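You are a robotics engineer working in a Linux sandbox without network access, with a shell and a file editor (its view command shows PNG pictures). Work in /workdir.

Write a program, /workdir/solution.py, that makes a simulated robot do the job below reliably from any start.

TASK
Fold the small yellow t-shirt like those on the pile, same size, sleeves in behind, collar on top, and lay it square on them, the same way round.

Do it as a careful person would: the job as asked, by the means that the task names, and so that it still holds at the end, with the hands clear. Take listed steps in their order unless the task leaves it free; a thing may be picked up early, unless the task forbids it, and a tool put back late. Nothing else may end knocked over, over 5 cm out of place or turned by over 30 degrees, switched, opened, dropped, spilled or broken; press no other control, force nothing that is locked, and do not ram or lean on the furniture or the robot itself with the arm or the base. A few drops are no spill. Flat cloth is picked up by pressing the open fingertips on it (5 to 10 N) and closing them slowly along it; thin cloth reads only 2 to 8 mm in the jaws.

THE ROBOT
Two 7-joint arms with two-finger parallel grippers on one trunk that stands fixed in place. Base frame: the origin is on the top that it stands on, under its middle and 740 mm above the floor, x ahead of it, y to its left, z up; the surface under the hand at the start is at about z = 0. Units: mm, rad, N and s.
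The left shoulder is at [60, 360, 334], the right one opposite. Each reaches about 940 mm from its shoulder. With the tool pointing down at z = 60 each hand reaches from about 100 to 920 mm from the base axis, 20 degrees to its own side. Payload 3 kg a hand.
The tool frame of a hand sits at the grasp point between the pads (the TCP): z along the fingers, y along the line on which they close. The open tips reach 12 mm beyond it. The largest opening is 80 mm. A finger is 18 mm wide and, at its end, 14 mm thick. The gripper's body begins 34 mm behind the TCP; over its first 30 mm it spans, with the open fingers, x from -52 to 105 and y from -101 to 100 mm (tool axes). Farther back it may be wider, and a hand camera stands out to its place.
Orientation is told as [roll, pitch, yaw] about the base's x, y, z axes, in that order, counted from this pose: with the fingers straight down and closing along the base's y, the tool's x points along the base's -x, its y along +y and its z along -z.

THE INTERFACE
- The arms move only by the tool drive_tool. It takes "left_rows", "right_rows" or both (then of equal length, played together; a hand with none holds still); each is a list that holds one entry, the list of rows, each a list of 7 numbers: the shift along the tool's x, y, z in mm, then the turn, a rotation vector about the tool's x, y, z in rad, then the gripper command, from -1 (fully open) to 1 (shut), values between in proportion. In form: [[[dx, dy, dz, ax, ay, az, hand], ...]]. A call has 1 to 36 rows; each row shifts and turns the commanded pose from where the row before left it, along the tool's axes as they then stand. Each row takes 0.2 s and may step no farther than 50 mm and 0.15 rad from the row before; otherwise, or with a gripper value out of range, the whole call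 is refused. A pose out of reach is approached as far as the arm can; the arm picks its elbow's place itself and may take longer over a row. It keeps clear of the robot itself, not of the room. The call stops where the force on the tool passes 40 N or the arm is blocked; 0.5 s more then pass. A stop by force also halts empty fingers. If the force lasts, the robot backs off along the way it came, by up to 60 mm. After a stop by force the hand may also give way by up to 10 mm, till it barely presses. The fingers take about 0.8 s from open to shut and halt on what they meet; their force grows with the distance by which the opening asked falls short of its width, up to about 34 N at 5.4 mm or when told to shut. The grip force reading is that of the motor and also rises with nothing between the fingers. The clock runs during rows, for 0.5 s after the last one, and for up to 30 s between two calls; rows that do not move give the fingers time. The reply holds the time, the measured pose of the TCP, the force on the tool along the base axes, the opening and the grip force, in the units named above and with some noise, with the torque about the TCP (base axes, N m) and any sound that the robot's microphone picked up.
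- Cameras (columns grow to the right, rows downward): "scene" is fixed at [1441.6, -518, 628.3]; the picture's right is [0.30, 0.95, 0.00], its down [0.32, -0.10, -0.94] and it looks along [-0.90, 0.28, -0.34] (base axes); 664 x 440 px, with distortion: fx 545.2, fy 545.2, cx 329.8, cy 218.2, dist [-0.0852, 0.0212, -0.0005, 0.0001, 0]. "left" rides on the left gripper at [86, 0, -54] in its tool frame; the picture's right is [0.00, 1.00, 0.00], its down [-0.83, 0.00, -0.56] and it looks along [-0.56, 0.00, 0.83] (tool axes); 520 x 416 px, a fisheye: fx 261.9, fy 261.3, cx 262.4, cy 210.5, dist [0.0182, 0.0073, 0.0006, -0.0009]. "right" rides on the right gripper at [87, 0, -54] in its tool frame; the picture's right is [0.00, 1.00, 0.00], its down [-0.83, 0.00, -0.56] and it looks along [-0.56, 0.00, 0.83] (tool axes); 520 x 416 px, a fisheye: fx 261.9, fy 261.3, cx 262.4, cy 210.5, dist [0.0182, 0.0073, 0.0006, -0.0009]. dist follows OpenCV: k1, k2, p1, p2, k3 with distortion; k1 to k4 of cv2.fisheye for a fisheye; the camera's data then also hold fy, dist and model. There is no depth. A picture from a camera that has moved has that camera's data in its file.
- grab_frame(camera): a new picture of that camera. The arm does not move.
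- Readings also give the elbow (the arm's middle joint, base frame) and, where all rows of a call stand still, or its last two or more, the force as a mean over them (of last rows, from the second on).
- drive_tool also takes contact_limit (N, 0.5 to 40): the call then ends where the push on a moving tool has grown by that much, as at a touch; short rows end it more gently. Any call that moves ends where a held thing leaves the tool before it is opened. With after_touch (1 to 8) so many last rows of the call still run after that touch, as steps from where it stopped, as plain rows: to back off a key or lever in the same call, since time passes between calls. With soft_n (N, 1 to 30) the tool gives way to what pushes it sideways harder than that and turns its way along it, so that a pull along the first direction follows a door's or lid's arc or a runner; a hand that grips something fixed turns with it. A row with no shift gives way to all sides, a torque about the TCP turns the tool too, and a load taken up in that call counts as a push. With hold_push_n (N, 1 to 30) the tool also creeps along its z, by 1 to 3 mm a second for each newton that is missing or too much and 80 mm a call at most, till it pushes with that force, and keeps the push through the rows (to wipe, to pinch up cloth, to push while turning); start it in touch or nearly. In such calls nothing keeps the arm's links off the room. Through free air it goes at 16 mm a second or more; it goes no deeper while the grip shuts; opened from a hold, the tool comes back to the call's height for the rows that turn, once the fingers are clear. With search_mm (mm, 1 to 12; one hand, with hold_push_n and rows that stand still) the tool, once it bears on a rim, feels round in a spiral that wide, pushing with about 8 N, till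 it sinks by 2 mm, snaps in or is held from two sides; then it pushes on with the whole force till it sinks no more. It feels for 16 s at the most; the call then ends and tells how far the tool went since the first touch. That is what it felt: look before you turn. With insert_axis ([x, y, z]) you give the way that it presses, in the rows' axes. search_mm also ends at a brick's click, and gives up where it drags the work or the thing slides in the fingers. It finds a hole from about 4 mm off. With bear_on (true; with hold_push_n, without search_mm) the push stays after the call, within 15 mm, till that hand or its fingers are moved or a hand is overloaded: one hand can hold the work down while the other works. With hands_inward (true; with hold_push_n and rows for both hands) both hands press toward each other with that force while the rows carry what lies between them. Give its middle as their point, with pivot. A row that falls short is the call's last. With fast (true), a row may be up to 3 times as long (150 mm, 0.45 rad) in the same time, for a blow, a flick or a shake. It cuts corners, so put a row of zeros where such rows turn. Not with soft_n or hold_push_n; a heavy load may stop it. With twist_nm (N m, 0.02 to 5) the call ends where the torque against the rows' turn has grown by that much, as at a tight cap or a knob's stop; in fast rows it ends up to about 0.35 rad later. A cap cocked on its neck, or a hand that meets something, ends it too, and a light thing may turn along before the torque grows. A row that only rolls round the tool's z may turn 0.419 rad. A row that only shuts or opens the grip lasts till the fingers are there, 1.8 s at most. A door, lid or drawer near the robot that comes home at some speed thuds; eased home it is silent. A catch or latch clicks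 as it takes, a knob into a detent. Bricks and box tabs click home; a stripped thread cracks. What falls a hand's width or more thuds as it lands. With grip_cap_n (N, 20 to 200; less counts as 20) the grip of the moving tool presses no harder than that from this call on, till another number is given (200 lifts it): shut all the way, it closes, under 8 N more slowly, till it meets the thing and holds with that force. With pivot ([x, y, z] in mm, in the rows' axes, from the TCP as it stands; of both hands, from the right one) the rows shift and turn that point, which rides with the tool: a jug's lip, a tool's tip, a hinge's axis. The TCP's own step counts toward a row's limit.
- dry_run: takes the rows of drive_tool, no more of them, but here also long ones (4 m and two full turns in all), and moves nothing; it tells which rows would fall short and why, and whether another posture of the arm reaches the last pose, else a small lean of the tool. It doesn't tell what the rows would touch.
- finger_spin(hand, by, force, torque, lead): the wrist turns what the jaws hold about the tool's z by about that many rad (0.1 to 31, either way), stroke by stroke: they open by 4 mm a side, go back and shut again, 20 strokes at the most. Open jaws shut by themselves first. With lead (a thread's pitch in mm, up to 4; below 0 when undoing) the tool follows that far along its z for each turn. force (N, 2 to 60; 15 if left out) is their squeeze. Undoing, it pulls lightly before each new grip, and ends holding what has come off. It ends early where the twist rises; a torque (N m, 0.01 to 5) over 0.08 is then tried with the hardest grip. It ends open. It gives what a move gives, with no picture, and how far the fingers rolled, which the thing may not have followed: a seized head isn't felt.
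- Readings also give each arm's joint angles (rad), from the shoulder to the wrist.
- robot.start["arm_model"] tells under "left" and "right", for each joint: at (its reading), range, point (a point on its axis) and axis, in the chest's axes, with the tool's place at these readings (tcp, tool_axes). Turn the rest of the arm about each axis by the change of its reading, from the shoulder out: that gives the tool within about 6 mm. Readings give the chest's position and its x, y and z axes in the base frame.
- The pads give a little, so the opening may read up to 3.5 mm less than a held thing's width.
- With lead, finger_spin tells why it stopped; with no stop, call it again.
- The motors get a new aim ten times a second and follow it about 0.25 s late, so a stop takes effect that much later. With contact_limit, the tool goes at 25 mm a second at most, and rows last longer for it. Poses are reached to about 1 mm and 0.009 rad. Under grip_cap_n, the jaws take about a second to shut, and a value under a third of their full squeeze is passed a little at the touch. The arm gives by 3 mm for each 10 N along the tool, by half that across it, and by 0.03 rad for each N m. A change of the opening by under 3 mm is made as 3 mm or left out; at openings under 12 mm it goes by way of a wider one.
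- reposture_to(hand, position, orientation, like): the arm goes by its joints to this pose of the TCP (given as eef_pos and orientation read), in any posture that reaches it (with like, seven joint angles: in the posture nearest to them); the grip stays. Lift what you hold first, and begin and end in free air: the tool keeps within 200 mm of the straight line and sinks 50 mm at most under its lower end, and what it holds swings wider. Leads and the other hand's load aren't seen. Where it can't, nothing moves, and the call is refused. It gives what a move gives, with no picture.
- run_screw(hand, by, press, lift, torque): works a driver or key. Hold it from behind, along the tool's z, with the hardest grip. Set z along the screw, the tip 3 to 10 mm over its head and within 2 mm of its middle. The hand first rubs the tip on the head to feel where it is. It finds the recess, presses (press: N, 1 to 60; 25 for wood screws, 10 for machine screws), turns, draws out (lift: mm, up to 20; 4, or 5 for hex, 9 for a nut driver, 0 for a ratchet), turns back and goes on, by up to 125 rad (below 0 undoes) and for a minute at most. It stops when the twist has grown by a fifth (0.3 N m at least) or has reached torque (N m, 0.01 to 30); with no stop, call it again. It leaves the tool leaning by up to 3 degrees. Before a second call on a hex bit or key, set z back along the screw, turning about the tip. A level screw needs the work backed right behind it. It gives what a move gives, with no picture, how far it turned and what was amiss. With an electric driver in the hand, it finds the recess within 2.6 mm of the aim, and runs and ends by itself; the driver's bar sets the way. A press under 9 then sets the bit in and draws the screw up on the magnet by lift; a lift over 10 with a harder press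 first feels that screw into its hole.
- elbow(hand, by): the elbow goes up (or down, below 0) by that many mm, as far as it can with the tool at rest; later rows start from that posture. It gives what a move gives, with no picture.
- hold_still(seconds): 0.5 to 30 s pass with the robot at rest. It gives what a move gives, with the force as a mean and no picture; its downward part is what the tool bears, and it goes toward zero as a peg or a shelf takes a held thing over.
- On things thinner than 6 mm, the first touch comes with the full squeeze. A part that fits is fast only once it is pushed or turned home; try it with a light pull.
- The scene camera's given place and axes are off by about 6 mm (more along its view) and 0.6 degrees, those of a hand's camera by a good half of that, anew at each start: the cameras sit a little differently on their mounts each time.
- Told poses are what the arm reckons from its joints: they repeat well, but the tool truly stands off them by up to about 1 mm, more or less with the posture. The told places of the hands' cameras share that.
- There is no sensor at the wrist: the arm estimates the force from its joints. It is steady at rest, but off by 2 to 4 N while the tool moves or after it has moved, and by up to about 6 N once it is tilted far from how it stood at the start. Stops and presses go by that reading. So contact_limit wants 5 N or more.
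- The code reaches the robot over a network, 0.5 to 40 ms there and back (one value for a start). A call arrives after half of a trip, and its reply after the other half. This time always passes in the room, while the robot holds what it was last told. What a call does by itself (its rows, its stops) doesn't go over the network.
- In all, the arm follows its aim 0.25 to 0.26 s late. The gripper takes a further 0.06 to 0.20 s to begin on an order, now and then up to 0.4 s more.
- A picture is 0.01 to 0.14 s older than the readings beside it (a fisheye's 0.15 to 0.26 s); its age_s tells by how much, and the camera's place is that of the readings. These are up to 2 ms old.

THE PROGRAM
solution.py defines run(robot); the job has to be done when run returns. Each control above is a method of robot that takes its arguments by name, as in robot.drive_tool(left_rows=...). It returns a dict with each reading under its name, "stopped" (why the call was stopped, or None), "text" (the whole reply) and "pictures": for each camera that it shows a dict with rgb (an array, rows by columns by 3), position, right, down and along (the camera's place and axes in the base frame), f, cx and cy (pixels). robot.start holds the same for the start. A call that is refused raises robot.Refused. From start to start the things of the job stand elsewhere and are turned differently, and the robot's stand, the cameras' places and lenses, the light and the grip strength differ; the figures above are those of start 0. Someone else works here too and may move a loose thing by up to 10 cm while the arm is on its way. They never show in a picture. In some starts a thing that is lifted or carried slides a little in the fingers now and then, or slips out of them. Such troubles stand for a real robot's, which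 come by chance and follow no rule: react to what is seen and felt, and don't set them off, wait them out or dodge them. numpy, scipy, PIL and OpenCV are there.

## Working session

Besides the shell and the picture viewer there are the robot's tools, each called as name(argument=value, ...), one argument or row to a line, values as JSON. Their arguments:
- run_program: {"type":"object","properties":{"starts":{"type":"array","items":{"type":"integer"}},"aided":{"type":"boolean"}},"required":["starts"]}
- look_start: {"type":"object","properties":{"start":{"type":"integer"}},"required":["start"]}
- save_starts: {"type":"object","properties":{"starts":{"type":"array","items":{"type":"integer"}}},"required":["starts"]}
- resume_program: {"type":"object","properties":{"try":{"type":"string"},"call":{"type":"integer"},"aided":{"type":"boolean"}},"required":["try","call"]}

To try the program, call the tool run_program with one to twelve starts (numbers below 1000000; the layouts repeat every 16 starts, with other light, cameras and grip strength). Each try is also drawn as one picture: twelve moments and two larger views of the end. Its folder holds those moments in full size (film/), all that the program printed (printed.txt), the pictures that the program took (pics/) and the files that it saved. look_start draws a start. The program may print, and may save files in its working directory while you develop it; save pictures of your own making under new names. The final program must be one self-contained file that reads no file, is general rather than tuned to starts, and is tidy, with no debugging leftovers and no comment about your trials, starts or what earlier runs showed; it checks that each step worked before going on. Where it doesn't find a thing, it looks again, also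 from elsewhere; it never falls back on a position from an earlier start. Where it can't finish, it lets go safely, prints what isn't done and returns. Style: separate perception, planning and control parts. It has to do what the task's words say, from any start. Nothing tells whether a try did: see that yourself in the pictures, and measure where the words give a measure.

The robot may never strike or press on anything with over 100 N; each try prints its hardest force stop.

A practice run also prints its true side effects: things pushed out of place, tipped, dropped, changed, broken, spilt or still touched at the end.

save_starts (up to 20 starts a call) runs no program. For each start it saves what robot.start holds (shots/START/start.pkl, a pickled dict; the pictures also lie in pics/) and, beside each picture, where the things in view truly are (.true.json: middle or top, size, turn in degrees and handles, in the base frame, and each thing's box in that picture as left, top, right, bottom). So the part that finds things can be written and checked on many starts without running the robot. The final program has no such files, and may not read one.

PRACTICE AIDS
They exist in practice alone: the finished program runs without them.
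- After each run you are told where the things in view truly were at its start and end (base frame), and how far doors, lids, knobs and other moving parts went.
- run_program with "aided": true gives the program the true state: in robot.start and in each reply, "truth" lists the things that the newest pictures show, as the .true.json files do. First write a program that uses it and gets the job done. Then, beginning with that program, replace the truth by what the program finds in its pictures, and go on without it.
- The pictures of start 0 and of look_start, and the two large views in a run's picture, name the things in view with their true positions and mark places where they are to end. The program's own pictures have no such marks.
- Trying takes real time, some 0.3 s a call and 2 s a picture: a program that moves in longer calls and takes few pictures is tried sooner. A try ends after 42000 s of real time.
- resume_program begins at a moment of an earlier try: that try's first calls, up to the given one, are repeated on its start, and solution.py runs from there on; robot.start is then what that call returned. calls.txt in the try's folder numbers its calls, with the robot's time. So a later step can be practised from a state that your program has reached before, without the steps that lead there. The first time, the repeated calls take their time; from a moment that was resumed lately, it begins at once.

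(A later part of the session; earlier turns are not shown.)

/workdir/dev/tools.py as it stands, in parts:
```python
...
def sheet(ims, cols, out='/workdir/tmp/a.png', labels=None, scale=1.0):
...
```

View /workdir/tmp/a.png

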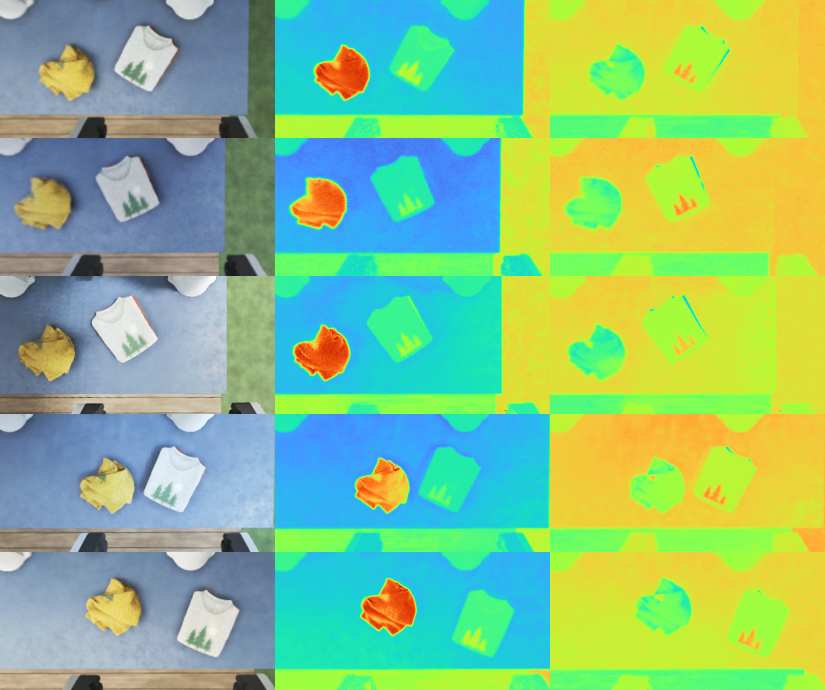

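```bash
cd /workdir && cat > dev/base.py <<'EOF'
import time
import numpy as np
import cv2
from scipy import ndimage
from scipy.spatial.transform import Rotation as Rot

HANDS = ("left", "right")
BASE = {"left": np.array([60.0, 360.0]), "right": np.array([60.0, -360.0])}
DOWN = np.diag([-1.0, 1.0, -1.0])
UP = np.array([0.0, 0.0, 1.0])


def rpy(roll=0.0, pitch=0.0, yaw=0.0):
    return Rot.from_euler("xyz", [roll, pitch, yaw]).as_matrix() @ DOWN


def unit(v):
    v = np.asarray(v, float)
    return v / max(np.linalg.norm(v), 1e-9)


def perp(v):
    return np.array([-v[1], v[0]])


def at(xy, z):
    return np.array([xy[0], xy[1], z], float)


def jaw(width):
    return float(np.clip(1 - width / 40.0, -1, 1))


def hand_yaw(h, xy, closing):
    """Yaw that closes the fingers along `closing`, the one of the two nearer the middle of the wrist's range."""
    d = np.asarray(xy[:2]) - BASE[h]
    mid = np.arctan2(d[1], d[0]) + (0.5 if h == "right" else -0.5)
    yaw = np.arctan2(closing[1], closing[0]) - np.pi / 2
    return mid + (yaw - mid + np.pi / 2) % np.pi - np.pi / 2


class Arms:
    def __init__(self, robot):
        self.robot = robot
        self.state = dict(robot.start)
        self.grip = {h: (1.0 if self.state[h + "_grasp_force"] > 10 else jaw(self.width(h))) for h in HANDS}
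        self.aim = {h: (self.pos(h), self.rot(h)) for h in HANDS}

    def pos(self, h):
        return np.array(self.state[h + "_eef_pos"], float)

    def rot(self, h):
        return rpy(*self.state[h + "_orientation"])

    def width(self, h):
        return self.state[h + "_grip_width"]

    def force(self, h):
        return np.array(self.state[h + "_ft_force"], float)

    def play(self, steps, **opts):
        """steps: {hand: [(pos, R, grip), ...]}, one entry a row."""
        total = len(next(iter(steps.values())))
        for a in range(0, total, 36):
            rows = {}
            for h, seq in steps.items():
                p, R = self.aim[h]
                rows[h + "_rows"] = [[]]
                for q, S, g in seq[a:a + 36]:
                    rows[h + "_rows"][0].append([float(v) for v in (*(R.T @ (q - p)), *Rot.from_matrix(R.T @ S).as_rotvec(), g)])
                    p, R = q, S
                self.aim[h], self.grip[h] = (p, R), g
            reply = self.robot.drive_tool(**rows, **opts)
            self.state.update(reply)
            self.calls = getattr(self, "calls", 0) + 1
            for h in steps:
                off = np.linalg.norm(self.aim[h][0] - self.pos(h))
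                if reply["stopped"] or "hold_push_n" in opts or off > 8:
                    self.aim[h] = (self.pos(h), self.rot(h))
                if (reply["stopped"] and "contact_limit" not in opts) or (off > 8 and not opts) or self.state[h + "_elbow"][0] < -140:
                    print("   !! t=%.1f" % reply["time_s"], h, "off %.0f" % off, reply["stopped"], self.pos(h), "elbow", self.state[h + "_elbow"], self.state[h + "_joint angles"], flush=True)
            if reply["stopped"]:
                return False
        return True

    def go(self, step=48.0, turn=0.145, **kw):
        """left=/right=: waypoints (pos, R[, grip]), None keeping what is; other keys are drive options."""
        paths = {h: kw.pop(h) for h in HANDS if h in kw}
        paths = {h: ([w] if isinstance(w, tuple) else w) for h, w in paths.items()}
        cur = {h: (*self.aim[h], self.grip[h]) for h in paths}
        out = {h: [] for h in paths}
        for k in range(len(next(iter(paths.values())))):
            n, seg = 1, {}
            for h in paths:
                q, S, g = (*paths[h][k], None)[:3]
                q = cur[h][0] if q is None else np.array(q, float)
                S = cur[h][1] if S is None else S
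                w = Rot.from_matrix(S @ cur[h][1].T).as_rotvec()
                seg[h] = (q, S, cur[h][2] if g is None else g, w)
                n = max(n, int(np.ceil(np.linalg.norm(q - cur[h][0]) / step)), int(np.ceil(np.linalg.norm(w) / turn)))
            for h in paths:
                q, S, g, w = seg[h]
                p, R, _ = cur[h]
                out[h] += [(p + (q - p) * i / n, Rot.from_rotvec(w * i / n).as_matrix() @ R, g) for i in range(1, n + 1)]
                cur[h] = (q, S, g)
        return self.play(out, **kw)

    def jaws(self, hands, grips, **opts):
        return self.play({h: [(*self.aim[h], g) for g in grips] for h in hands}, **opts)

    def look(self, cam):
        r = self.robot.grab_frame(camera=cam)
        self.calls = getattr(self, "calls", 0) + 1
        self.last_truth = r.get("truth")
        return r["pictures"][cam]

    def show(self, tag="", hands=HANDS):
        s = self.state
        print("%s #%d t=%.1f real=%.0f" % (tag, getattr(self, "calls", 0), s["time_s"], time.time() - T0), *[f"{h[0]}: {np.round(s[h+'_eef_pos']).astype(int).tolist()} F{s[h+'_ft_force']} w{s[h+'_grip_width']}" for h in hands], flush=True)


T0 = time.time()
EOF
cat > dev/cam.py <<'EOF'


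def project(pic, pts):
    d = np.asarray(pts, float) - pic["position"]
    x, y, z = d @ pic["right"], d @ pic["down"], d @ pic["along"]
    k = pic["dist"]
    if pic["model"] == "fisheye":
        r = np.maximum(np.hypot(x, y), 1e-9)
        t = np.arctan2(r, z)
        s = t * (1 + k[0] * t**2 + k[1] * t**4 + k[2] * t**6 + k[3] * t**8) / r
        u, v = x * s, y * s
        ok = t < 1.04
    else:
        a, b = x / np.maximum(z, 1e-6), y / np.maximum(z, 1e-6)
        r2 = a * a + b * b
        ok = (z > 1) & (r2 < 1.5)
        r2 = np.minimum(r2, 1.5)
        s = 1 + k[0] * r2 + k[1] * r2**2 + k[4] * r2**3
        u = a * s + 2 * k[2] * a * b + k[3] * (r2 + 2 * a * a)
        v = b * s + k[2] * (r2 + 2 * b * b) + 2 * k[3] * a * b
    return np.stack([np.where(ok, u * pic["f"] + pic["cx"], -99), np.where(ok, v * pic["fy"] + pic["cy"], -99)], -1)


def rays(pic, px):
    px = np.asarray(px, float).reshape(-1, 1, 2)
    K = np.array([[pic["f"], 0, pic["cx"]], [0, pic["fy"], pic["cy"]], [0, 0, 1]])
    undo = cv2.fisheye.undistortPoints if pic["model"] == "fisheye" else cv2.undistortPoints
    n = undo(px, K, np.asarray(pic["dist"], float)).reshape(-1, 2)
    d = n[:, :1] * pic["right"] + n[:, 1:] * pic["down"] + pic["along"]
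    return d / np.linalg.norm(d, axis=1, keepdims=True)


BOX, RES = (-40, 640, -900, 800), 2.0


def ortho(pic, z=0.0, box=BOX, res=RES):
    X, Y = np.meshgrid(np.arange(box[0], box[1], res), np.arange(box[2], box[3], res), indexing="ij")
    uv = project(pic, np.stack([X, Y, np.full_like(X, z)], -1)).astype(np.float32)
    return cv2.remap(pic["rgb"], uv[..., 0], uv[..., 1], cv2.INTER_LINEAR)


def to_mm(rc):
    return np.asarray(rc, float) * RES + [BOX[0], BOX[2]]


def to_cell(xy):
    return (np.asarray(xy, float) - [BOX[0], BOX[2]]) / RES


def largest(mask):
    lab, n = ndimage.label(mask)
    if n == 0:
        return mask
    return lab == 1 + np.argmax(np.bincount(lab.ravel())[1:])


def shirt_mask(im):
    R, G, B = np.moveaxis(cv2.GaussianBlur(im.astype(np.float32), (0, 0), 0.8) + 4, -1, 0)
    warm, green = (G - B) / (G + B), (G - R) / (G + R)
    core = largest(ndimage.binary_opening((warm > 0.2) & (green < 0.03) & (green > -0.22), iterations=1))
    near = ndimage.distance_transform_edt(~core)
    m = core | ((warm > 0.14) & (near <= 2)) | ((warm > 0.05) & (green > 0.04) & (near < 25))
    return ndimage.binary_fill_holes(largest(m))


def outline(mask):
    c = max(cv2.findContours(mask.astype(np.uint8), cv2.RETR_EXTERNAL, cv2.CHAIN_APPROX_NONE)[0], key=len)
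    return to_mm(c[:, 0, ::-1])


def inward(mask, p, r=45):
    pts = to_mm(np.argwhere(mask))
    return unit(pts[np.linalg.norm(pts - p, axis=1) < r].mean(0) - p)


def tips(mask, r=40):
    """Convex corners of the outline, the sharpest first: (point, share of a disc round it that is cloth)."""
    c = outline(mask)
    k = cv2.getStructuringElement(cv2.MORPH_ELLIPSE, (2 * int(r / RES) + 1,) * 2).astype(np.float32)
    fill = cv2.filter2D(mask.astype(np.float32), -1, k / k.sum(), borderType=cv2.BORDER_CONSTANT)
    f = fill[tuple(np.round(to_cell(c)).astype(int).T)]
    out = []
    for i in np.argsort(f):
        if f[i] < 0.42 and all(np.linalg.norm(c[i] - p) > r for p, _ in out):
            out.append((c[i], float(f[i])))
    return out
EOF
cat > dev/dbg.py <<'EOF'


def start_id(robot):
    table = {654: 0, 436: 1, 537: 2, 554: 3, 553: 4, 357: 6, 556: 8, 573: 9, 549: 10, 437: 11, 620: 12, 488: 13, 600: 14, 435: 15}
    p = robot.start["left_eef_pos"]
    if round(p[0]) in (484, 485):
        return 5 if p[1] < 100 else 7
    return table.get(round(p[0]), 0)


def truth(A, cam=None):
    if cam:
        A.look(cam)
    for t in A.last_truth or []:
        if "yellow" in t["name"]:
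            print("   truth", np.round(t["own_corners"]).astype(int).tolist(), "neck", np.round(t["neck"]).astype(int).tolist(), "open", t["lies_open"], "top", t["top_z"], flush=True)
            A.corners = np.array(t["own_corners"] + [t["neck"]])
            return A.corners


SHOT = [0]


def snap(im, tag, mask=None, marks=(), corners=None, lines=()):
    im = im.copy()
    if mask is not None and mask.any():
        cv2.drawContours(im, cv2.findContours(mask.astype(np.uint8), cv2.RETR_EXTERNAL, cv2.CHAIN_APPROX_NONE)[0], -1, (255, 255, 255), 1)
    cell = lambda p: tuple(int(round(v)) for v in to_cell(p[:2])[::-1])
    for p in marks:
        cv2.circle(im, cell(p), 4, (255, 0, 0), 2)
    for l in lines:
        cv2.polylines(im, [np.array([cell(p) for p in l])], True, (255, 0, 255), 1)
    if corners is not None:
        for p, n in zip(corners, ("H1", "H2", "S1", "S2", "N")):
            cv2.circle(im, cell(p), 2, (0, 0, 0), -1)
            cv2.putText(im, n, cell(p), 0, 0.4, (0, 0, 0), 1)
    SHOT[0] += 1
    cv2.imwrite("v%02d_%s.png" % (SHOT[0], tag), im[:, :, ::-1])
EOF
cat > dev/e5.py <<'EOF'


PARK = {"left": (np.array([380, 360, 400.0]), rpy(0, 0.3, 0)), "right": (np.array([380, -420, 400.0]), rpy(0, 0.3, 0))}


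def view(A, y, tag, h="right"):
    other = "left" if h == "right" else "right"
    po = PARK[other][0].copy()
    po[1] = max(po[1], y + 380) if other == "left" else min(po[1], y - 380)
    A.go(**{h: (np.array([380, y, 420.0]), rpy(0, 0.3, 0), -1), other: (po, PARK[other][1], -1)})
    im = ortho(A.look(h), 4)
    c = truth(A)
    m = shirt_mask(im)
    snap(im, tag, m, corners=c)
    return m


def pinch(A, grabs, width=44):
    """grabs: {hand: (xy, closing)}"""
    R = {h: rpy(0, 0, hand_yaw(h, p, c)) for h, (p, c) in grabs.items()}
    A.go(**{h: [(at(p, 130), R[h], jaw(width)), (at(p, 32), None)] for h, (p, c) in grabs.items()})
    A.go(**{h: (at(p, 8), None) for h, (p, c) in grabs.items()}, step=5, contact_limit=6)
    A.show("touch", grabs)
    A.jaws(grabs, [jaw(width / 2), 1, 1], hold_push_n=7)
    A.show("shut", grabs)


def tip_grab(m, p, along):
    u = inward(m, p)
    return (p + u * (10 if along else 22), u if along else perp(u))


def trail(A, h, y0, y1, x=360):
    R = rpy(0, 0, hand_yaw(h, (x, (y0 + y1) / 2), A.rot(h)[:2, 1]))
    p = A.pos(h)
    A.go(**{h: [(at(p, 300), None), ((x, y0, 620), None)]})
    A.show("hang", [h]); truth(A, "scene")
    s = np.sign(y1 - y0)
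    A.go(**{h: [((x, y0, 560), None), ((x, y1 - s * 50, 40), None), ((x, y1, 25), None), (None, None, -0.2), (None, None), ((x, y1, 200), None)]})
    A.show("laid", [h])


def run(robot):
    A = Arms(robot)
    sid = start_id(robot)
    ymax = {0: 20, 2: 130, 4: 230, 7: 80, 9: 110, 10: 90, 12: 120, 13: 230, 14: 80, 5: 20}[sid]
    ysh = {0: -113, 2: 20, 4: 73, 7: -4, 9: 44, 10: 10, 12: 17, 13: 73, 14: -28, 5: -69}[sid]
    var = [0, 2, 7, 9, 10, 12].index(sid)
    along = var % 2
    m = view(A, ysh, "start")
    T = tips(m)
    print("tips", [(p.tolist(), round(f, 2)) for p, f in T])
    pinch(A, {"right": tip_grab(m, T[var // 2][0], along)})
    for k in range(2):
        trail(A, "right", ymax - 620, ymax)
        m = view(A, ymax - 300, "trail")
        c = outline(m)
        far = c[np.argmax(np.linalg.norm(c - [360, ymax], axis=1))]
        print("far", far, np.linalg.norm(far - [360, ymax]))
        if k == 0:
            pinch(A, {"right": tip_grab(m, far, along)})
EOF
cat > dev/views.py <<'EOF'
import sys
exec(open('/workdir/dev/tools.py').read())
# usage: views.py RUN [scale] [first] [last] [starts]
scale = float(sys.argv[2]) if len(sys.argv) > 2 else 1
lo = int(sys.argv[3]) if len(sys.argv) > 3 else 1
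hi = int(sys.argv[4]) if len(sys.argv) > 4 else 99
runs = sorted(sum([glob.glob('/workdir/runs/' + r + '_*') for r in sys.argv[1].split(',')], []), key=lambda r: (r.split('/')[-1][:3], int(r.split('start')[-1])))
if len(sys.argv) > 5: runs = [r for r in runs if r.split('start')[-1] in sys.argv[5].split(',')]
rows = []
for r in runs:
    row = []
    for f in sorted(glob.glob(r + '/v[0-9]*.png')):
        if lo <= int(os.path.basename(f)[1:3]) <= hi:
            im = cv2.imread(f)[:, :, ::-1]
            if im.shape[1] == int((BOX[3] - BOX[2]) / RES):
                m = shirt_mask(im); c = int(np.clip((np.ptp(np.nonzero(m)[1]) // 2 + np.nonzero(m)[1].min()) if m.any() else 400, 175, im.shape[1] - 175))
                im = im[30:310, c - 175:c + 175]
            row.append((np.ascontiguousarray(im), r.split('start')[-1] + ':' + os.path.basename(f)[1:-4]))
    rows.append(row)
n = max(map(len, rows))
if len(rows) == 1 or n <= 2:
    flat = sum(rows, []); cols = min(len(flat), 4)
else:
    flat = sum([r + [(np.zeros((4, 4, 3), np.uint8), '')] * (n - len(r)) for r in rows], []); cols = n
sheet([f[0] for f in flat], cols, labels=[f[1] for f in flat], scale=scale)
EOF
cat dev/base.py dev/cam.py dev/dbg.py dev/e5.py > solution.py
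```

```text
(no output)
```

run_program(
  starts=[0,2,7,9,10,12],
  aided=true,
)

```text
start 0: the program ran to its end; ended at 47 s after 18 calls; force stops 0; side effects: none; picture: runs/007_start0/film.png
truly, at the start (base frame, mm): small yellow t-shirt middle [346.0, -113.0, 22.0], its own corners (two of the hem, then the upper outer ends) [[400.0, -99.0, 3.0], [341.0, -118.0, 2.0], [326.0, -46.0, 1.0], [368.0, -234.0, 2.0]], the middle of its top edge [295.0, -138.0, 2.0], 22% lying open
truly, at the end (base frame, mm): small yellow t-shirt middle [356.0, -196.0, 12.0], its own corners (two of the hem, then the upper outer ends) [[317.0, -20.0, 21.0], [425.0, -164.0, 37.0], [319.0, -397.0, 2.0], [265.0, -295.0, 7.0]], the middle of its top edge [391.0, -308.0, 9.0], 40% lying open; folded white t-shirt middle [284.0, 188.0, 31.0], turned 60.0 degrees; folded red t-shirt middle [281.0, 195.0, 10.0], turned 57.0 degrees
   truth [[400, -99, 3], [341, -118, 2], [326, -46, 1], [368, -234, 2]] neck [295, -138, 2] open 0.22 top 65.0
tips [([232.0, -122.0], 0.3), ([456.0, -114.0], 0.3), ([422.0, -28.0], 0.31), ([378.0, -234.0], 0.32), ([434.0, -168.0], 0.36), ([312.0, -216.0], 0.37), ([282.0, -30.0], 0.38)]
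touch #4 t=9.2 real=24 r: [252, -114, 15] F[-1.8, -1.3, 4.7] w43.9
shut #5 t=11.7 real=50 r: [253, -114, 15] F[-0.8, -0.1, 6.5] w4.0
hang #6 t=18.0 real=111 r: [361, -600, 619] F[0.5, 1.1, -0.9] w4.0
   truth [[397, -600, 253], [365, -580, 229], [363, -626, 517], [381, -688, 486]] neck [378, -605, 594] open 0.1 top 634.0
laid #8 t=25.4 real=173 r: [359, 20, 199] F[-0.3, 1.1, -0.3] w48.2
   truth [[451, -309, 22], [320, -322, 9], [362, -67, 43], [376, -118, 42]] neck [398, -5, 41] open 0.35 top 76.0
far [ 520. -296.] 354.1976849162061
touch #12 t=31.8 real=184 r: [503, -280, 17] F[0.5, -0.7, 3.7] w44.2
shut #13 t=34.8 real=202 r: [502, -280, 17] F[-0.5, 0.7, 6.9] w4.0
hang #14 t=38.5 real=222 r: [359, -596, 620] F[-0.4, -0.1, -0.3] w3.6
   truth [[348, -616, 575], [432, -637, 416], [291, -637, 177], [252, -654, 287]] neck [367, -576, 211] open 0.11 top 619.0
laid #16 t=45.2 real=255 r: [360, 21, 197] F[0.4, 1.1, -0.7] w48.5
   truth [[317, -20, 21], [425, -164, 37], [319, -397, 2], [265, -295, 7]] neck [391, -308, 9] open 0.4 top 42.0
far [ 310. -400.] 422.965719651132

start 2: the program ran to its end; ended at 48 s after 18 calls; force stops 0; side effects: none; picture: runs/007_start2/film.png
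truly, at the start (base frame, mm): small yellow t-shirt middle [268.0, 20.0, 22.0], its own corners (two of the hem, then the upper outer ends) [[315.0, 50.0, 3.0], [265.0, 14.0, 2.0], [227.0, 77.0, 1.0], [327.0, -88.0, 2.0]], the middle of its top edge [227.0, -21.0, 2.0], 22% lying open; folded white t-shirt middle [343.0, 318.0, 31.0], turned 113.0 degrees; folded red t-shirt middle [331.0, 321.0, 10.0], turned 111.0 degrees
truly, at the end (base frame, mm): small yellow t-shirt middle [358.0, -69.0, 11.0], its own corners (two of the hem, then the upper outer ends) [[353.0, -259.0, 14.0], [309.0, -296.0, 2.0], [393.0, -140.0, 23.0], [392.0, -14.0, 12.0]], the middle of its top edge [378.0, 112.0, 19.0], 43% lying open; folded white t-shirt middle [343.0, 318.0, 31.0], turned 113.0 degrees; folded red t-shirt middle [331.0, 321.0, 10.0], turned 111.0 degrees
   truth [[315, 50, 3], [265, 14, 2], [227, 77, 1], [327, -88, 2]] neck [227, -21, 2] open 0.22 top 65.0
tips [([168.0, -28.0], 0.3), ([336.0, -88.0], 0.31), ([374.0, 52.0], 0.31), ([312.0, 120.0], 0.32), ([184.0, 76.0], 0.35), ([270.0, -90.0], 0.37), ([370.0, -12.0], 0.37)]
touch #4 t=8.6 real=22 r: [176, -22, 18] F[0.2, 0.9, 5.7] w43.8
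shut #5 t=14.9 real=82 r: [176, -22, 17] F[1.0, 1.1, 7.8] w4.8
hang #6 t=19.4 real=115 r: [360, -488, 620] F[0.9, 1.2, 0.5] w4.4
   truth [[382, -533, 202], [354, -472, 148], [387, -575, 322], [396, -520, 450]] neck [376, -516, 571] open 0.12 top 619.0
laid #8 t=26.4 real=158 r: [359, 132, 198] F[0.3, -0.2, 2.0] w48.0
   truth [[355, -267, 15], [311, -303, 2], [388, -157, 24], [391, -21, 12]] neck [377, 96, 20] open 0.42 top 38.0
far [ 298. -308.] 442.36636400160444
   !! t=34.3 right off 115 None [ 306.6 -289.8  147. ] elbow [-125.9, -104.0, 415.0] [-0.682, -1.356, 1.401, 3.033, 1.37, 1.393, -0.134]
touch #12 t=35.2 real=165 r: [307, -289, 140] F[1.4, 1.2, 1.6] w44.0
shut #13 t=36.9 real=165 r: [307, -289, 138] F[0.9, 0.6, 2.1] w0.0
hang #14 t=39.9 real=167 r: [359, -489, 620] F[0.5, -0.2, 0.9] w0.0
   truth [[355, -267, 15], [311, -303, 2], [388, -157, 24], [391, -21, 12]] neck [377, 96, 20] open 0.42 top 38.0
laid #16 t=46.4 real=181 r: [358, 130, 198] F[0.3, 0.0, 1.0] w48.0
   truth [[353, -259, 14], [309, -296, 2], [393, -140, 23], [392, -14, 12]] neck [378, 112, 19] open 0.43 top 37.0
far [ 300. -306.] 440.1090773887764

start 7: the program ran to its end; ended at 48 s after 18 calls; force stops 0; side effects: none; picture: runs/007_start7/film.png
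truly, at the start (base frame, mm): small yellow t-shirt middle [229.0, -4.0, 22.0], its own corners (two of the hem, then the upper outer ends) [[275.0, 27.0, 3.0], [226.0, -11.0, 2.0], [186.0, 52.0, 1.0], [291.0, -110.0, 2.0]], the middle of its top edge [189.0, -46.0, 2.0], 22% lying open; folded white t-shirt middle [342.0, 236.0, 31.0], turned 83.0 degrees; folded red t-shirt middle [333.0, 251.0, 10.0], turned 80.0 degrees
truly, at the end (base frame, mm): small yellow t-shirt middle [314.0, -44.0, 18.0], its own corners (two of the hem, then the upper outer ends) [[419.0, -22.0, 5.0], [346.0, -123.0, 2.0], [281.0, -262.0, 8.0], [349.0, 80.0, 46.0]], the middle of its top edge [349.0, -91.0, 14.0], 32% lying open; folded white t-shirt middle [342.0, 236.0, 31.0], turned 83.0 degrees; folded red t-shirt middle [333.0, 251.0, 10.0], turned 80.0 degrees
   truth [[275, 27, 3], [226, -11, 2], [186, 52, 1], [291, -110, 2]] neck [189, -46, 2] open 0.22 top 65.0
tips [([130.0, -60.0], 0.3), ([304.0, -116.0], 0.32), ([338.0, 26.0], 0.32), ([272.0, 94.0], 0.32), ([140.0, 44.0], 0.33), ([238.0, -122.0], 0.37), ([334.0, -46.0], 0.39)]
touch #4 t=9.2 real=25 r: [294, -97, 16] F[0.9, -1.3, 2.6] w44.0
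shut #5 t=11.1 real=41 r: [294, -97, 16] F[2.0, 0.2, 6.2] w4.0
hang #6 t=15.2 real=94 r: [361, -539, 618] F[0.7, -0.5, -0.7] w4.0
   truth [[433, -490, 449], [357, -529, 287], [284, -615, 242], [366, -550, 603]] neck [383, -532, 384] open 0.13 top 620.0
laid #8 t=21.8 real=166 r: [356, 80, 197] F[-0.1, -1.2, -1.9] w48.0
   truth [[418, -22, 5], [348, -114, 2], [283, -251, 8], [348, 80, 46]] neck [348, -87, 14] open 0.31 top 54.0
far [ 276. -258.] 348.28149534536
   !! t=30.4 right off 120 stopped in row 10 (right hand): the arm was blocked; the commanded pose is now the measured one [ 288.8 -235.7  151.7] elbow [-162.9, -169.1, 476.1] [-0.433, -1.169, 1.321, 3.023, 1.244, 1.218, -1.513]
touch #12 t=36.8 real=182 r: [282, -237, 15] F[0.3, -1.8, 0.1] w44.0
shut #13 t=43.3 real=219 r: [282, -237, 15] F[-2.1, -1.1, 6.7] w4.7
   !! t=44.6 right off 594 stopped in row 3 (right hand): the arm was blocked; the commanded pose is now the measured one [ 282.9 -238.5  114.2] elbow [-162.1, -152.0, 452.9] [-0.478, -1.197, 1.522, 3.035, 1.454, 1.218, -1.562]
hang #14 t=44.6 real=227 r: [283, -238, 114] F[-0.8, -0.4, -0.9] w4.7
   truth [[419, -22, 5], [346, -125, 2], [280, -250, 110], [349, 80, 46]] neck [350, -90, 16] open 0.27 top 119.0
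   !! t=45.5 right off 331 stopped in row 1 (right hand): the arm was blocked; the commanded pose is now the measured one [ 282.8 -239.3  115.4] elbow [-164.1, -150.0, 444.1] [-0.482, -1.227, 1.524, 3.037, 1.463, 1.251, -1.562]
laid #16 t=45.5 real=233 r: [283, -239, 115] F[-1.3, -1.2, -1.0] w4.7
   truth [[419, -22, 5], [346, -123, 2], [281, -262, 8], [349, 80, 46]] neck [349, -91, 14] open 0.32 top 53.0
far [ 276. -272.] 361.88395930187346

start 9: the program ran to its end; ended at 49 s after 18 calls; force stops 0; side effects: none; picture: runs/007_start9/film.png
truly, at the start (base frame, mm): small yellow t-shirt middle [344.0, 44.0, 22.0], its own corners (two of the hem, then the upper outer ends) [[397.0, 63.0, 3.0], [340.0, 39.0, 2.0], [318.0, 109.0, 1.0], [377.0, -74.0, 2.0]], the middle of its top edge [295.0, 14.0, 2.0], 22% lying open; folded white t-shirt middle [316.0, 295.0, 31.0], turned 64.0 degrees; folded red t-shirt middle [311.0, 302.0, 10.0], turned 62.0 degrees
truly, at the end (base frame, mm): small yellow t-shirt middle [352.0, -112.0, 13.0], its own corners (two of the hem, then the upper outer ends) [[419.0, -219.0, 2.0], [285.0, -324.0, 2.0], [334.0, -260.0, 10.0], [445.0, 90.0, 12.0]], the middle of its top edge [296.0, -21.0, 12.0], 39% lying open; folded white t-shirt middle [316.0, 295.0, 31.0], turned 64.0 degrees; folded red t-shirt middle [311.0, 302.0, 10.0], turned 62.0 degrees
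   truth [[397, 63, 3], [340, 39, 2], [318, 109, 1], [377, -74, 2]] neck [295, 14, 2] open 0.22 top 65.0
tips [([236.0, 20.0], 0.29), ([456.0, 50.0], 0.3), ([282.0, 116.0], 0.3), ([388.0, -78.0], 0.31), ([334.0, 112.0], 0.34), ([430.0, 82.0], 0.35), ([438.0, -10.0], 0.36), ([328.0, -68.0], 0.37)]
touch #4 t=7.3 real=17 r: [446, 51, 16] F[0.4, -0.4, 3.1] w44.0
shut #5 t=13.6 real=76 r: [446, 51, 16] F[-1.7, -0.1, 7.2] w4.3
hang #6 t=18.1 real=109 r: [357, -508, 620] F[-0.1, 0.6, -1.8] w4.2
   truth [[394, -458, 545], [377, -411, 452], [376, -556, 195], [419, -580, 239]] neck [311, -557, 202] open 0.12 top 622.0
laid #8 t=24.4 real=152 r: [361, 111, 196] F[0.0, -0.6, -0.3] w48.4
   truth [[413, 87, 2], [385, 24, 1], [387, -252, 1], [431, -253, 6]] neck [318, -256, 3] open 0.32 top 43.0
far [ 338. -282.] 392.6168615839111
touch #12 t=32.3 real=168 r: [340, -272, 20] F[-0.8, 0.2, 2.5] w44.0
shut #13 t=35.0 real=186 r: [340, -272, 19] F[2.7, 2.9, 6.8] w2.1
hang #14 t=38.7 real=202 r: [362, -510, 617] F[0.0, 1.4, -1.8] w2.1
   truth [[441, -537, 238], [299, -523, 126], [345, -561, 231], [377, -568, 545]] neck [289, -528, 475] open 0.12 top 615.0
laid #16 t=46.4 real=236 r: [361, 110, 198] F[-0.2, 0.4, -0.7] w48.2
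   truth [[419, -219, 2], [285, -324, 2], [334, -260, 10], [445, 90, 12]] neck [296, -21, 12] open 0.39 top 39.0
far [ 290. -336.] 451.4598542506299

start 10: the program ran to its end; ended at 45 s after 18 calls; force stops 0; side effects: none; picture: runs/007_start10/film.png
truly, at the start (base frame, mm): small yellow t-shirt middle [269.0, 10.0, 22.0], its own corners (two of the hem, then the upper outer ends) [[318.0, 36.0, 3.0], [265.0, 4.0, 2.0], [233.0, 71.0, 1.0], [318.0, -103.0, 2.0]], the middle of its top edge [225.0, -27.0, 2.0], 22% lying open; folded white t-shirt middle [310.0, 245.0, 31.0], turned 77.0 degrees; folded red t-shirt middle [302.0, 257.0, 10.0], turned 75.0 degrees
truly, at the end (base frame, mm): small yellow t-shirt middle [375.0, 0.0, 13.0], its own corners (two of the hem, then the upper outer ends) [[445.0, -107.0, 1.0], [415.0, -231.0, 8.0], [337.0, -44.0, 24.0], [387.0, 54.0, 20.0]], the middle of its top edge [340.0, 99.0, 34.0], 35% lying open; folded white t-shirt middle [310.0, 245.0, 31.0], turned 77.0 degrees; folded red t-shirt middle [302.0, 257.0, 10.0], turned 75.0 degrees
   truth [[318, 36, 3], [265, 4, 2], [233, 71, 1], [318, -103, 2]] neck [225, -27, 2] open 0.22 top 65.0
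tips [([158.0, -30.0], 0.3), ([320.0, -106.0], 0.31), ([372.0, 32.0], 0.32), ([316.0, 106.0], 0.32), ([180.0, 70.0], 0.35), ([250.0, -100.0], 0.37), ([362.0, -32.0], 0.37)]
touch #4 t=8.1 real=24 r: [351, 30, 17] F[1.1, -0.3, 3.7] w43.9
shut #5 t=11.1 real=56 r: [351, 31, 17] F[-0.5, 0.7, 6.9] w4.2
hang #6 t=15.6 real=92 r: [360, -529, 618] F[0.3, 0.5, 0.4] w4.0
   truth [[398, -500, 544], [315, -471, 482], [384, -537, 246], [408, -621, 256]] neck [313, -581, 234] open 0.13 top 622.0
laid #8 t=22.0 real=140 r: [360, 89, 196] F[-0.3, 0.2, 0.2] w48.4
   truth [[418, 28, 3], [345, 11, 2], [384, -224, 1], [391, -271, 3]] neck [299, -245, 2] open 0.32 top 43.0
far [ 316. -278.] 370.62110031675206
touch #12 t=31.1 real=161 r: [319, -258, 16] F[0.1, 1.3, 4.7] w43.9
shut #13 t=32.6 real=172 r: [319, -258, 16] F[1.1, 0.4, 6.7] w6.5
hang #14 t=36.2 real=197 r: [361, -529, 619] F[-0.1, 0.2, -0.1] w6.1
   truth [[450, -471, 309], [398, -517, 223], [333, -507, 427], [374, -535, 557]] neck [358, -519, 597] open 0.09 top 623.0
laid #16 t=42.6 real=243 r: [360, 90, 197] F[0.2, -1.0, 0.9] w47.9
   truth [[445, -107, 1], [415, -231, 8], [337, -44, 24], [387, 54, 20]] neck [340, 99, 34] open 0.35 top 58.0
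far [ 414. -232.] 326.49655434629017

start 12: the program ran to its end; ended at 56 s after 18 calls; force stops 0; side effects: pressed on veranda siding with the arm or base; picture: runs/007_start12/film.png
truly, at the start (base frame, mm): small yellow t-shirt middle [258.0, 17.0, 22.0], its own corners (two of the hem, then the upper outer ends) [[305.0, 46.0, 3.0], [255.0, 11.0, 2.0], [218.0, 74.0, 1.0], [316.0, -92.0, 2.0]], the middle of its top edge [217.0, -24.0, 2.0], 22% lying open; folded white t-shirt middle [304.0, 263.0, 31.0], turned 90.0 degrees; folded red t-shirt middle [294.0, 272.0, 10.0], turned 87.0 degrees
truly, at the end (base frame, mm): small yellow t-shirt middle [350.0, -63.0, 18.0], its own corners (two of the hem, then the upper outer ends) [[401.0, 25.0, 2.0], [395.0, -166.0, 2.0], [269.0, -251.0, 13.0], [408.0, 30.0, 1.0]], the middle of its top edge [349.0, -108.0, 10.0], 34% lying open; folded white t-shirt middle [304.0, 263.0, 31.0], turned 90.0 degrees; folded red t-shirt middle [294.0, 272.0, 10.0], turned 87.0 degrees
   truth [[305, 46, 3], [255, 11, 2], [218, 74, 1], [316, -92, 2]] neck [217, -24, 2] open 0.22 top 65.0
tips [([150.0, -26.0], 0.3), ([360.0, 48.0], 0.31), ([320.0, -90.0], 0.32), ([298.0, 118.0], 0.32), ([166.0, 72.0], 0.34), ([260.0, -94.0], 0.37), ([354.0, -18.0], 0.38)]
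touch #4 t=6.8 real=20 r: [316, -81, 23] F[0.8, -2.2, 4.6] w44.1
shut #5 t=13.5 real=92 r: [316, -81, 22] F[2.2, 0.6, 6.9] w2.1
hang #6 t=17.6 real=121 r: [357, -497, 621] F[1.0, -0.3, -2.0] w1.9
   truth [[407, -464, 430], [384, -552, 282], [290, -586, 227], [431, -470, 448]] neck [361, -509, 331] open 0.14 top 615.0
laid #8 t=24.9 real=163 r: [358, 121, 198] F[1.1, -1.7, -1.8] w48.1
   truth [[401, 25, 2], [400, -158, 2], [276, -232, 1], [408, 30, 1]] neck [350, -106, 11] open 0.32 top 50.0
far [ 262. -238.] 371.1711195661645
   !! t=34.7 right off 139 stopped in row 17 (right hand): the arm was blocked; the commanded pose is now the measured one [ 292.3 -222.5  168.2] elbow [-136.0, -226.9, 558.9] [-0.281, -0.902, 1.107, 3.004, 0.941, 0.995, -2.215]
touch #12 t=41.8 real=182 r: [269, -232, 16] F[0.9, 0.1, 0.7] w43.9
shut #13 t=48.1 real=216 r: [270, -232, 15] F[-0.2, 0.2, 7.3] w2.9
   !! t=51.0 right off 597 stopped in row 3 (right hand): the arm was blocked; the commanded pose is now the measured one [ 280.7 -232.5   92.5] elbow [-137.1, -150.0, 489.0] [-0.527, -1.049, 1.609, 2.998, 1.445, 1.066, -2.431]
hang #14 t=51.0 real=232 r: [281, -232, 92] F[0.0, -0.5, -1.3] w2.9
   truth [[401, 25, 2], [395, -166, 2], [281, -234, 78], [408, 30, 1]] neck [349, -108, 10] open 0.32 top 91.0
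   !! t=52.2 right off 367 stopped in row 1 (right hand): the arm was blocked (upper arm on something outside); the commanded pose is now the measured one [ 280.9 -232.5   92.1] elbow [-162.1, -139.1, 426.2] [-0.517, -1.251, 1.656, 2.995, 1.531, 1.258, -2.447]
laid #16 t=52.2 real=239 r: [281, -232, 92] F[-0.6, -1.0, -1.8] w2.9
   truth [[401, 25, 2], [395, -166, 2], [269, -251, 13], [408, 30, 1]] neck [349, -108, 10] open 0.34 top 48.0
far [ 248. -252.] 388.49453020602493
```

```bash
cd /workdir; python3 dev/views.py 007 0.9 2 3
```

```text
(no output)
```

View /workdir/tmp/a.png

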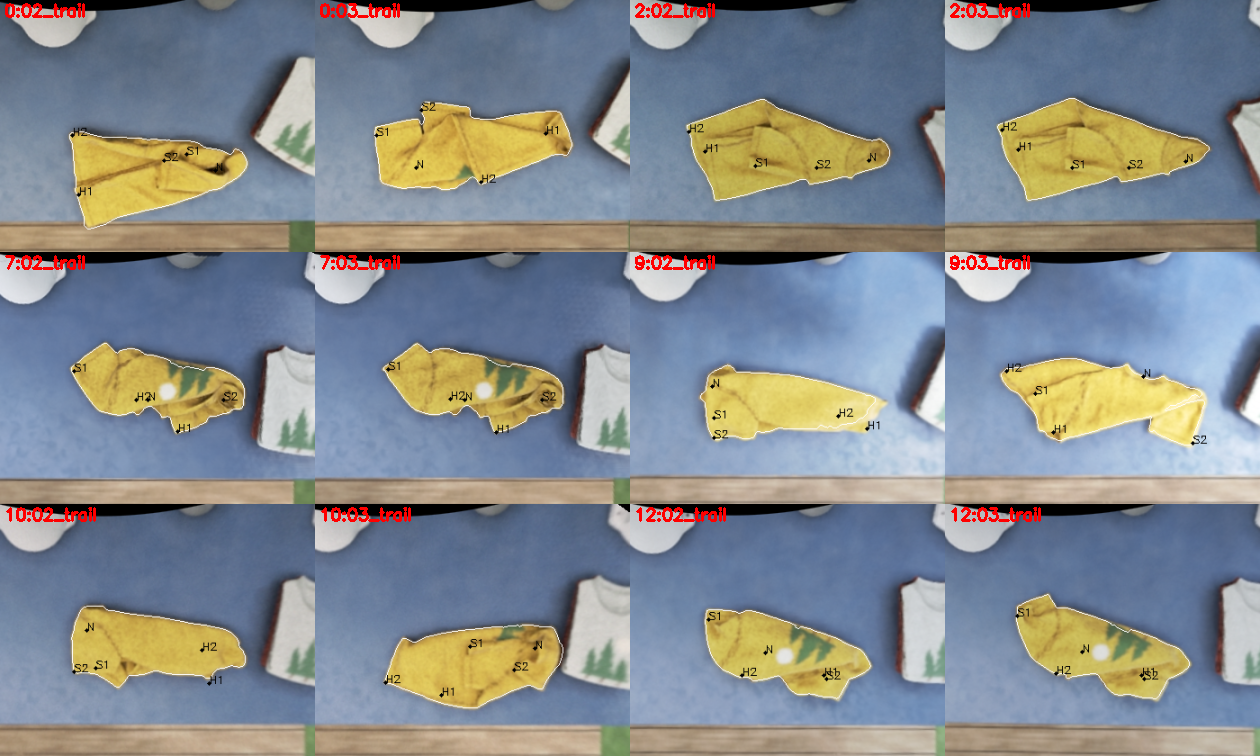

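```bash
cd /workdir && cat > dev/kin.py <<'EOF'


def wrist_span(h, p, R):
    """Distance from the shoulder to the wrist, and how far back the upper arm then leans."""
    v = p - 207 * R[:, 2] - at(BASE[h], 334)
    v = v - 88 * unit(v - (v @ R[:, 2]) * R[:, 2])
    d = np.linalg.norm(v)
    lift = np.arccos(np.clip((327**2 + d * d - 393**2) / (2 * 327 * d), -1, 1))
    q2 = np.arctan2(np.hypot(v[0], v[1]), v[2]) - lift - 0.255
    return d, -316 * np.sin(min(q2, 0)) * max(unit(v[:2])[0], 0)


def strain(h, p, R):
    d, back = wrist_span(h, p, R)
    return max(300 - d, d - 660, back - 205, 0)


def comfy(h, p, R, about_jaws=False, most=0.8):
    """R leaned as little as keeps the arm off its limits and the elbow off the wall behind."""
    p = np.asarray(p, float)
    axis = R[:, 1] if about_jaws else at(perp(unit(p[:2] - BASE[h])), 0)
    best = None
    for a in sorted(np.arange(-most, most + 0.01, 0.04), key=abs):
        S = Rot.from_rotvec(axis * a).as_matrix() @ R
        s = strain(h, p, S)
        if best is None or s < best[0] - 1e-6:
            best = (s, S)
        if s == 0:
            break
    return best[1]
EOF
cat > dev/e6.py <<'EOF'
def run(robot):
    A = Arms(robot)
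    sid = start_id(robot)
    def rep(h, p, R, ok):
        s = A.state
        print(h[0], np.round(p).astype(int).tolist(), "tilt %.2f" % np.arccos(-R[2, 2]), "span", np.round(wrist_span(h, p, R)), "ok" if ok else "STOP", "err %.0f" % np.linalg.norm(A.pos(h) - p), np.round(s[h + "_joint angles"], 1).tolist(), np.round(s[h + "_elbow"]).astype(int).tolist(), "t", s["time_s"])
    def path(h, pts, closing, jaws=False):
        for p in pts:
            p = np.array(p, float)
            q = A.aim[h][0]
            n = int(np.linalg.norm(p - q) / 96) + 1
            W = []
            for i in range(1, n + 1):
                x = q + (p - q) * i / n
                W.append((x, comfy(h, x, rpy(0, 0, closing), jaws and x[2] < 100)))
            ok = A.go(**{h: W})
            rep(h, p, W[-1][1], ok)
    A.go(left=((380, 420, 450), None), right=((420, -200, 400), None))
    if sid == 15:
        path("right", [(400, -470, 400), (250, -470, 330), (250, -470, 40), (200, -470, 40), (400, -470, 40), (400, -360, 120), (250, -360, 120), (250, -360, 40), (200, -360, 40), (200, -250, 40), (150, -150, 40), (360, -360, 620), (360, -360, 400), (360, -360, 40)], 0.0)
    if sid == 6:
        path("right", [(400, -470, 400), (250, -470, 330), (250, -470, 40), (200, -470, 40), (400, -470, 40), (400, -360, 120), (250, -360, 120), (250, -360, 40), (200, -360, 40), (200, -250, 40), (150, -150, 40), (360, -360, 620), (360, -360, 400), (360, -360, 40)], 1.57)
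    if sid == 11:
        path("right", [(400, -470, 400), (330, -470, 90), (250, -470, 90), (250, -470, 40), (200, -470, 40), (400, -470, 40), (400, -400, 40), (300, -400, 40), (250, -400, 40), (300, -360, 40)], 1.57, True)
    if sid == 1:
        A.go(right=((300, -750, 400), None))
        path("left", [(400, 0, 400), (300, -250, 420), (300, -350, 420), (400, -420, 420), (300, -420, 100), (250, -470, 40), (450, -400, 40), (200, -300, 40), (100, -150, 40), (100, -150, 300)], -1.57)
        print(robot.dry_run(left_rows=[[[0, 0, 100, 0, 0, 0, -1], [0, 0, -900, 0, 0, 0, -1]]])["text"][:600])
EOF
cat dev/base.py dev/kin.py dev/cam.py dev/dbg.py dev/e6.py > solution.py
```

```text
(no output)
```

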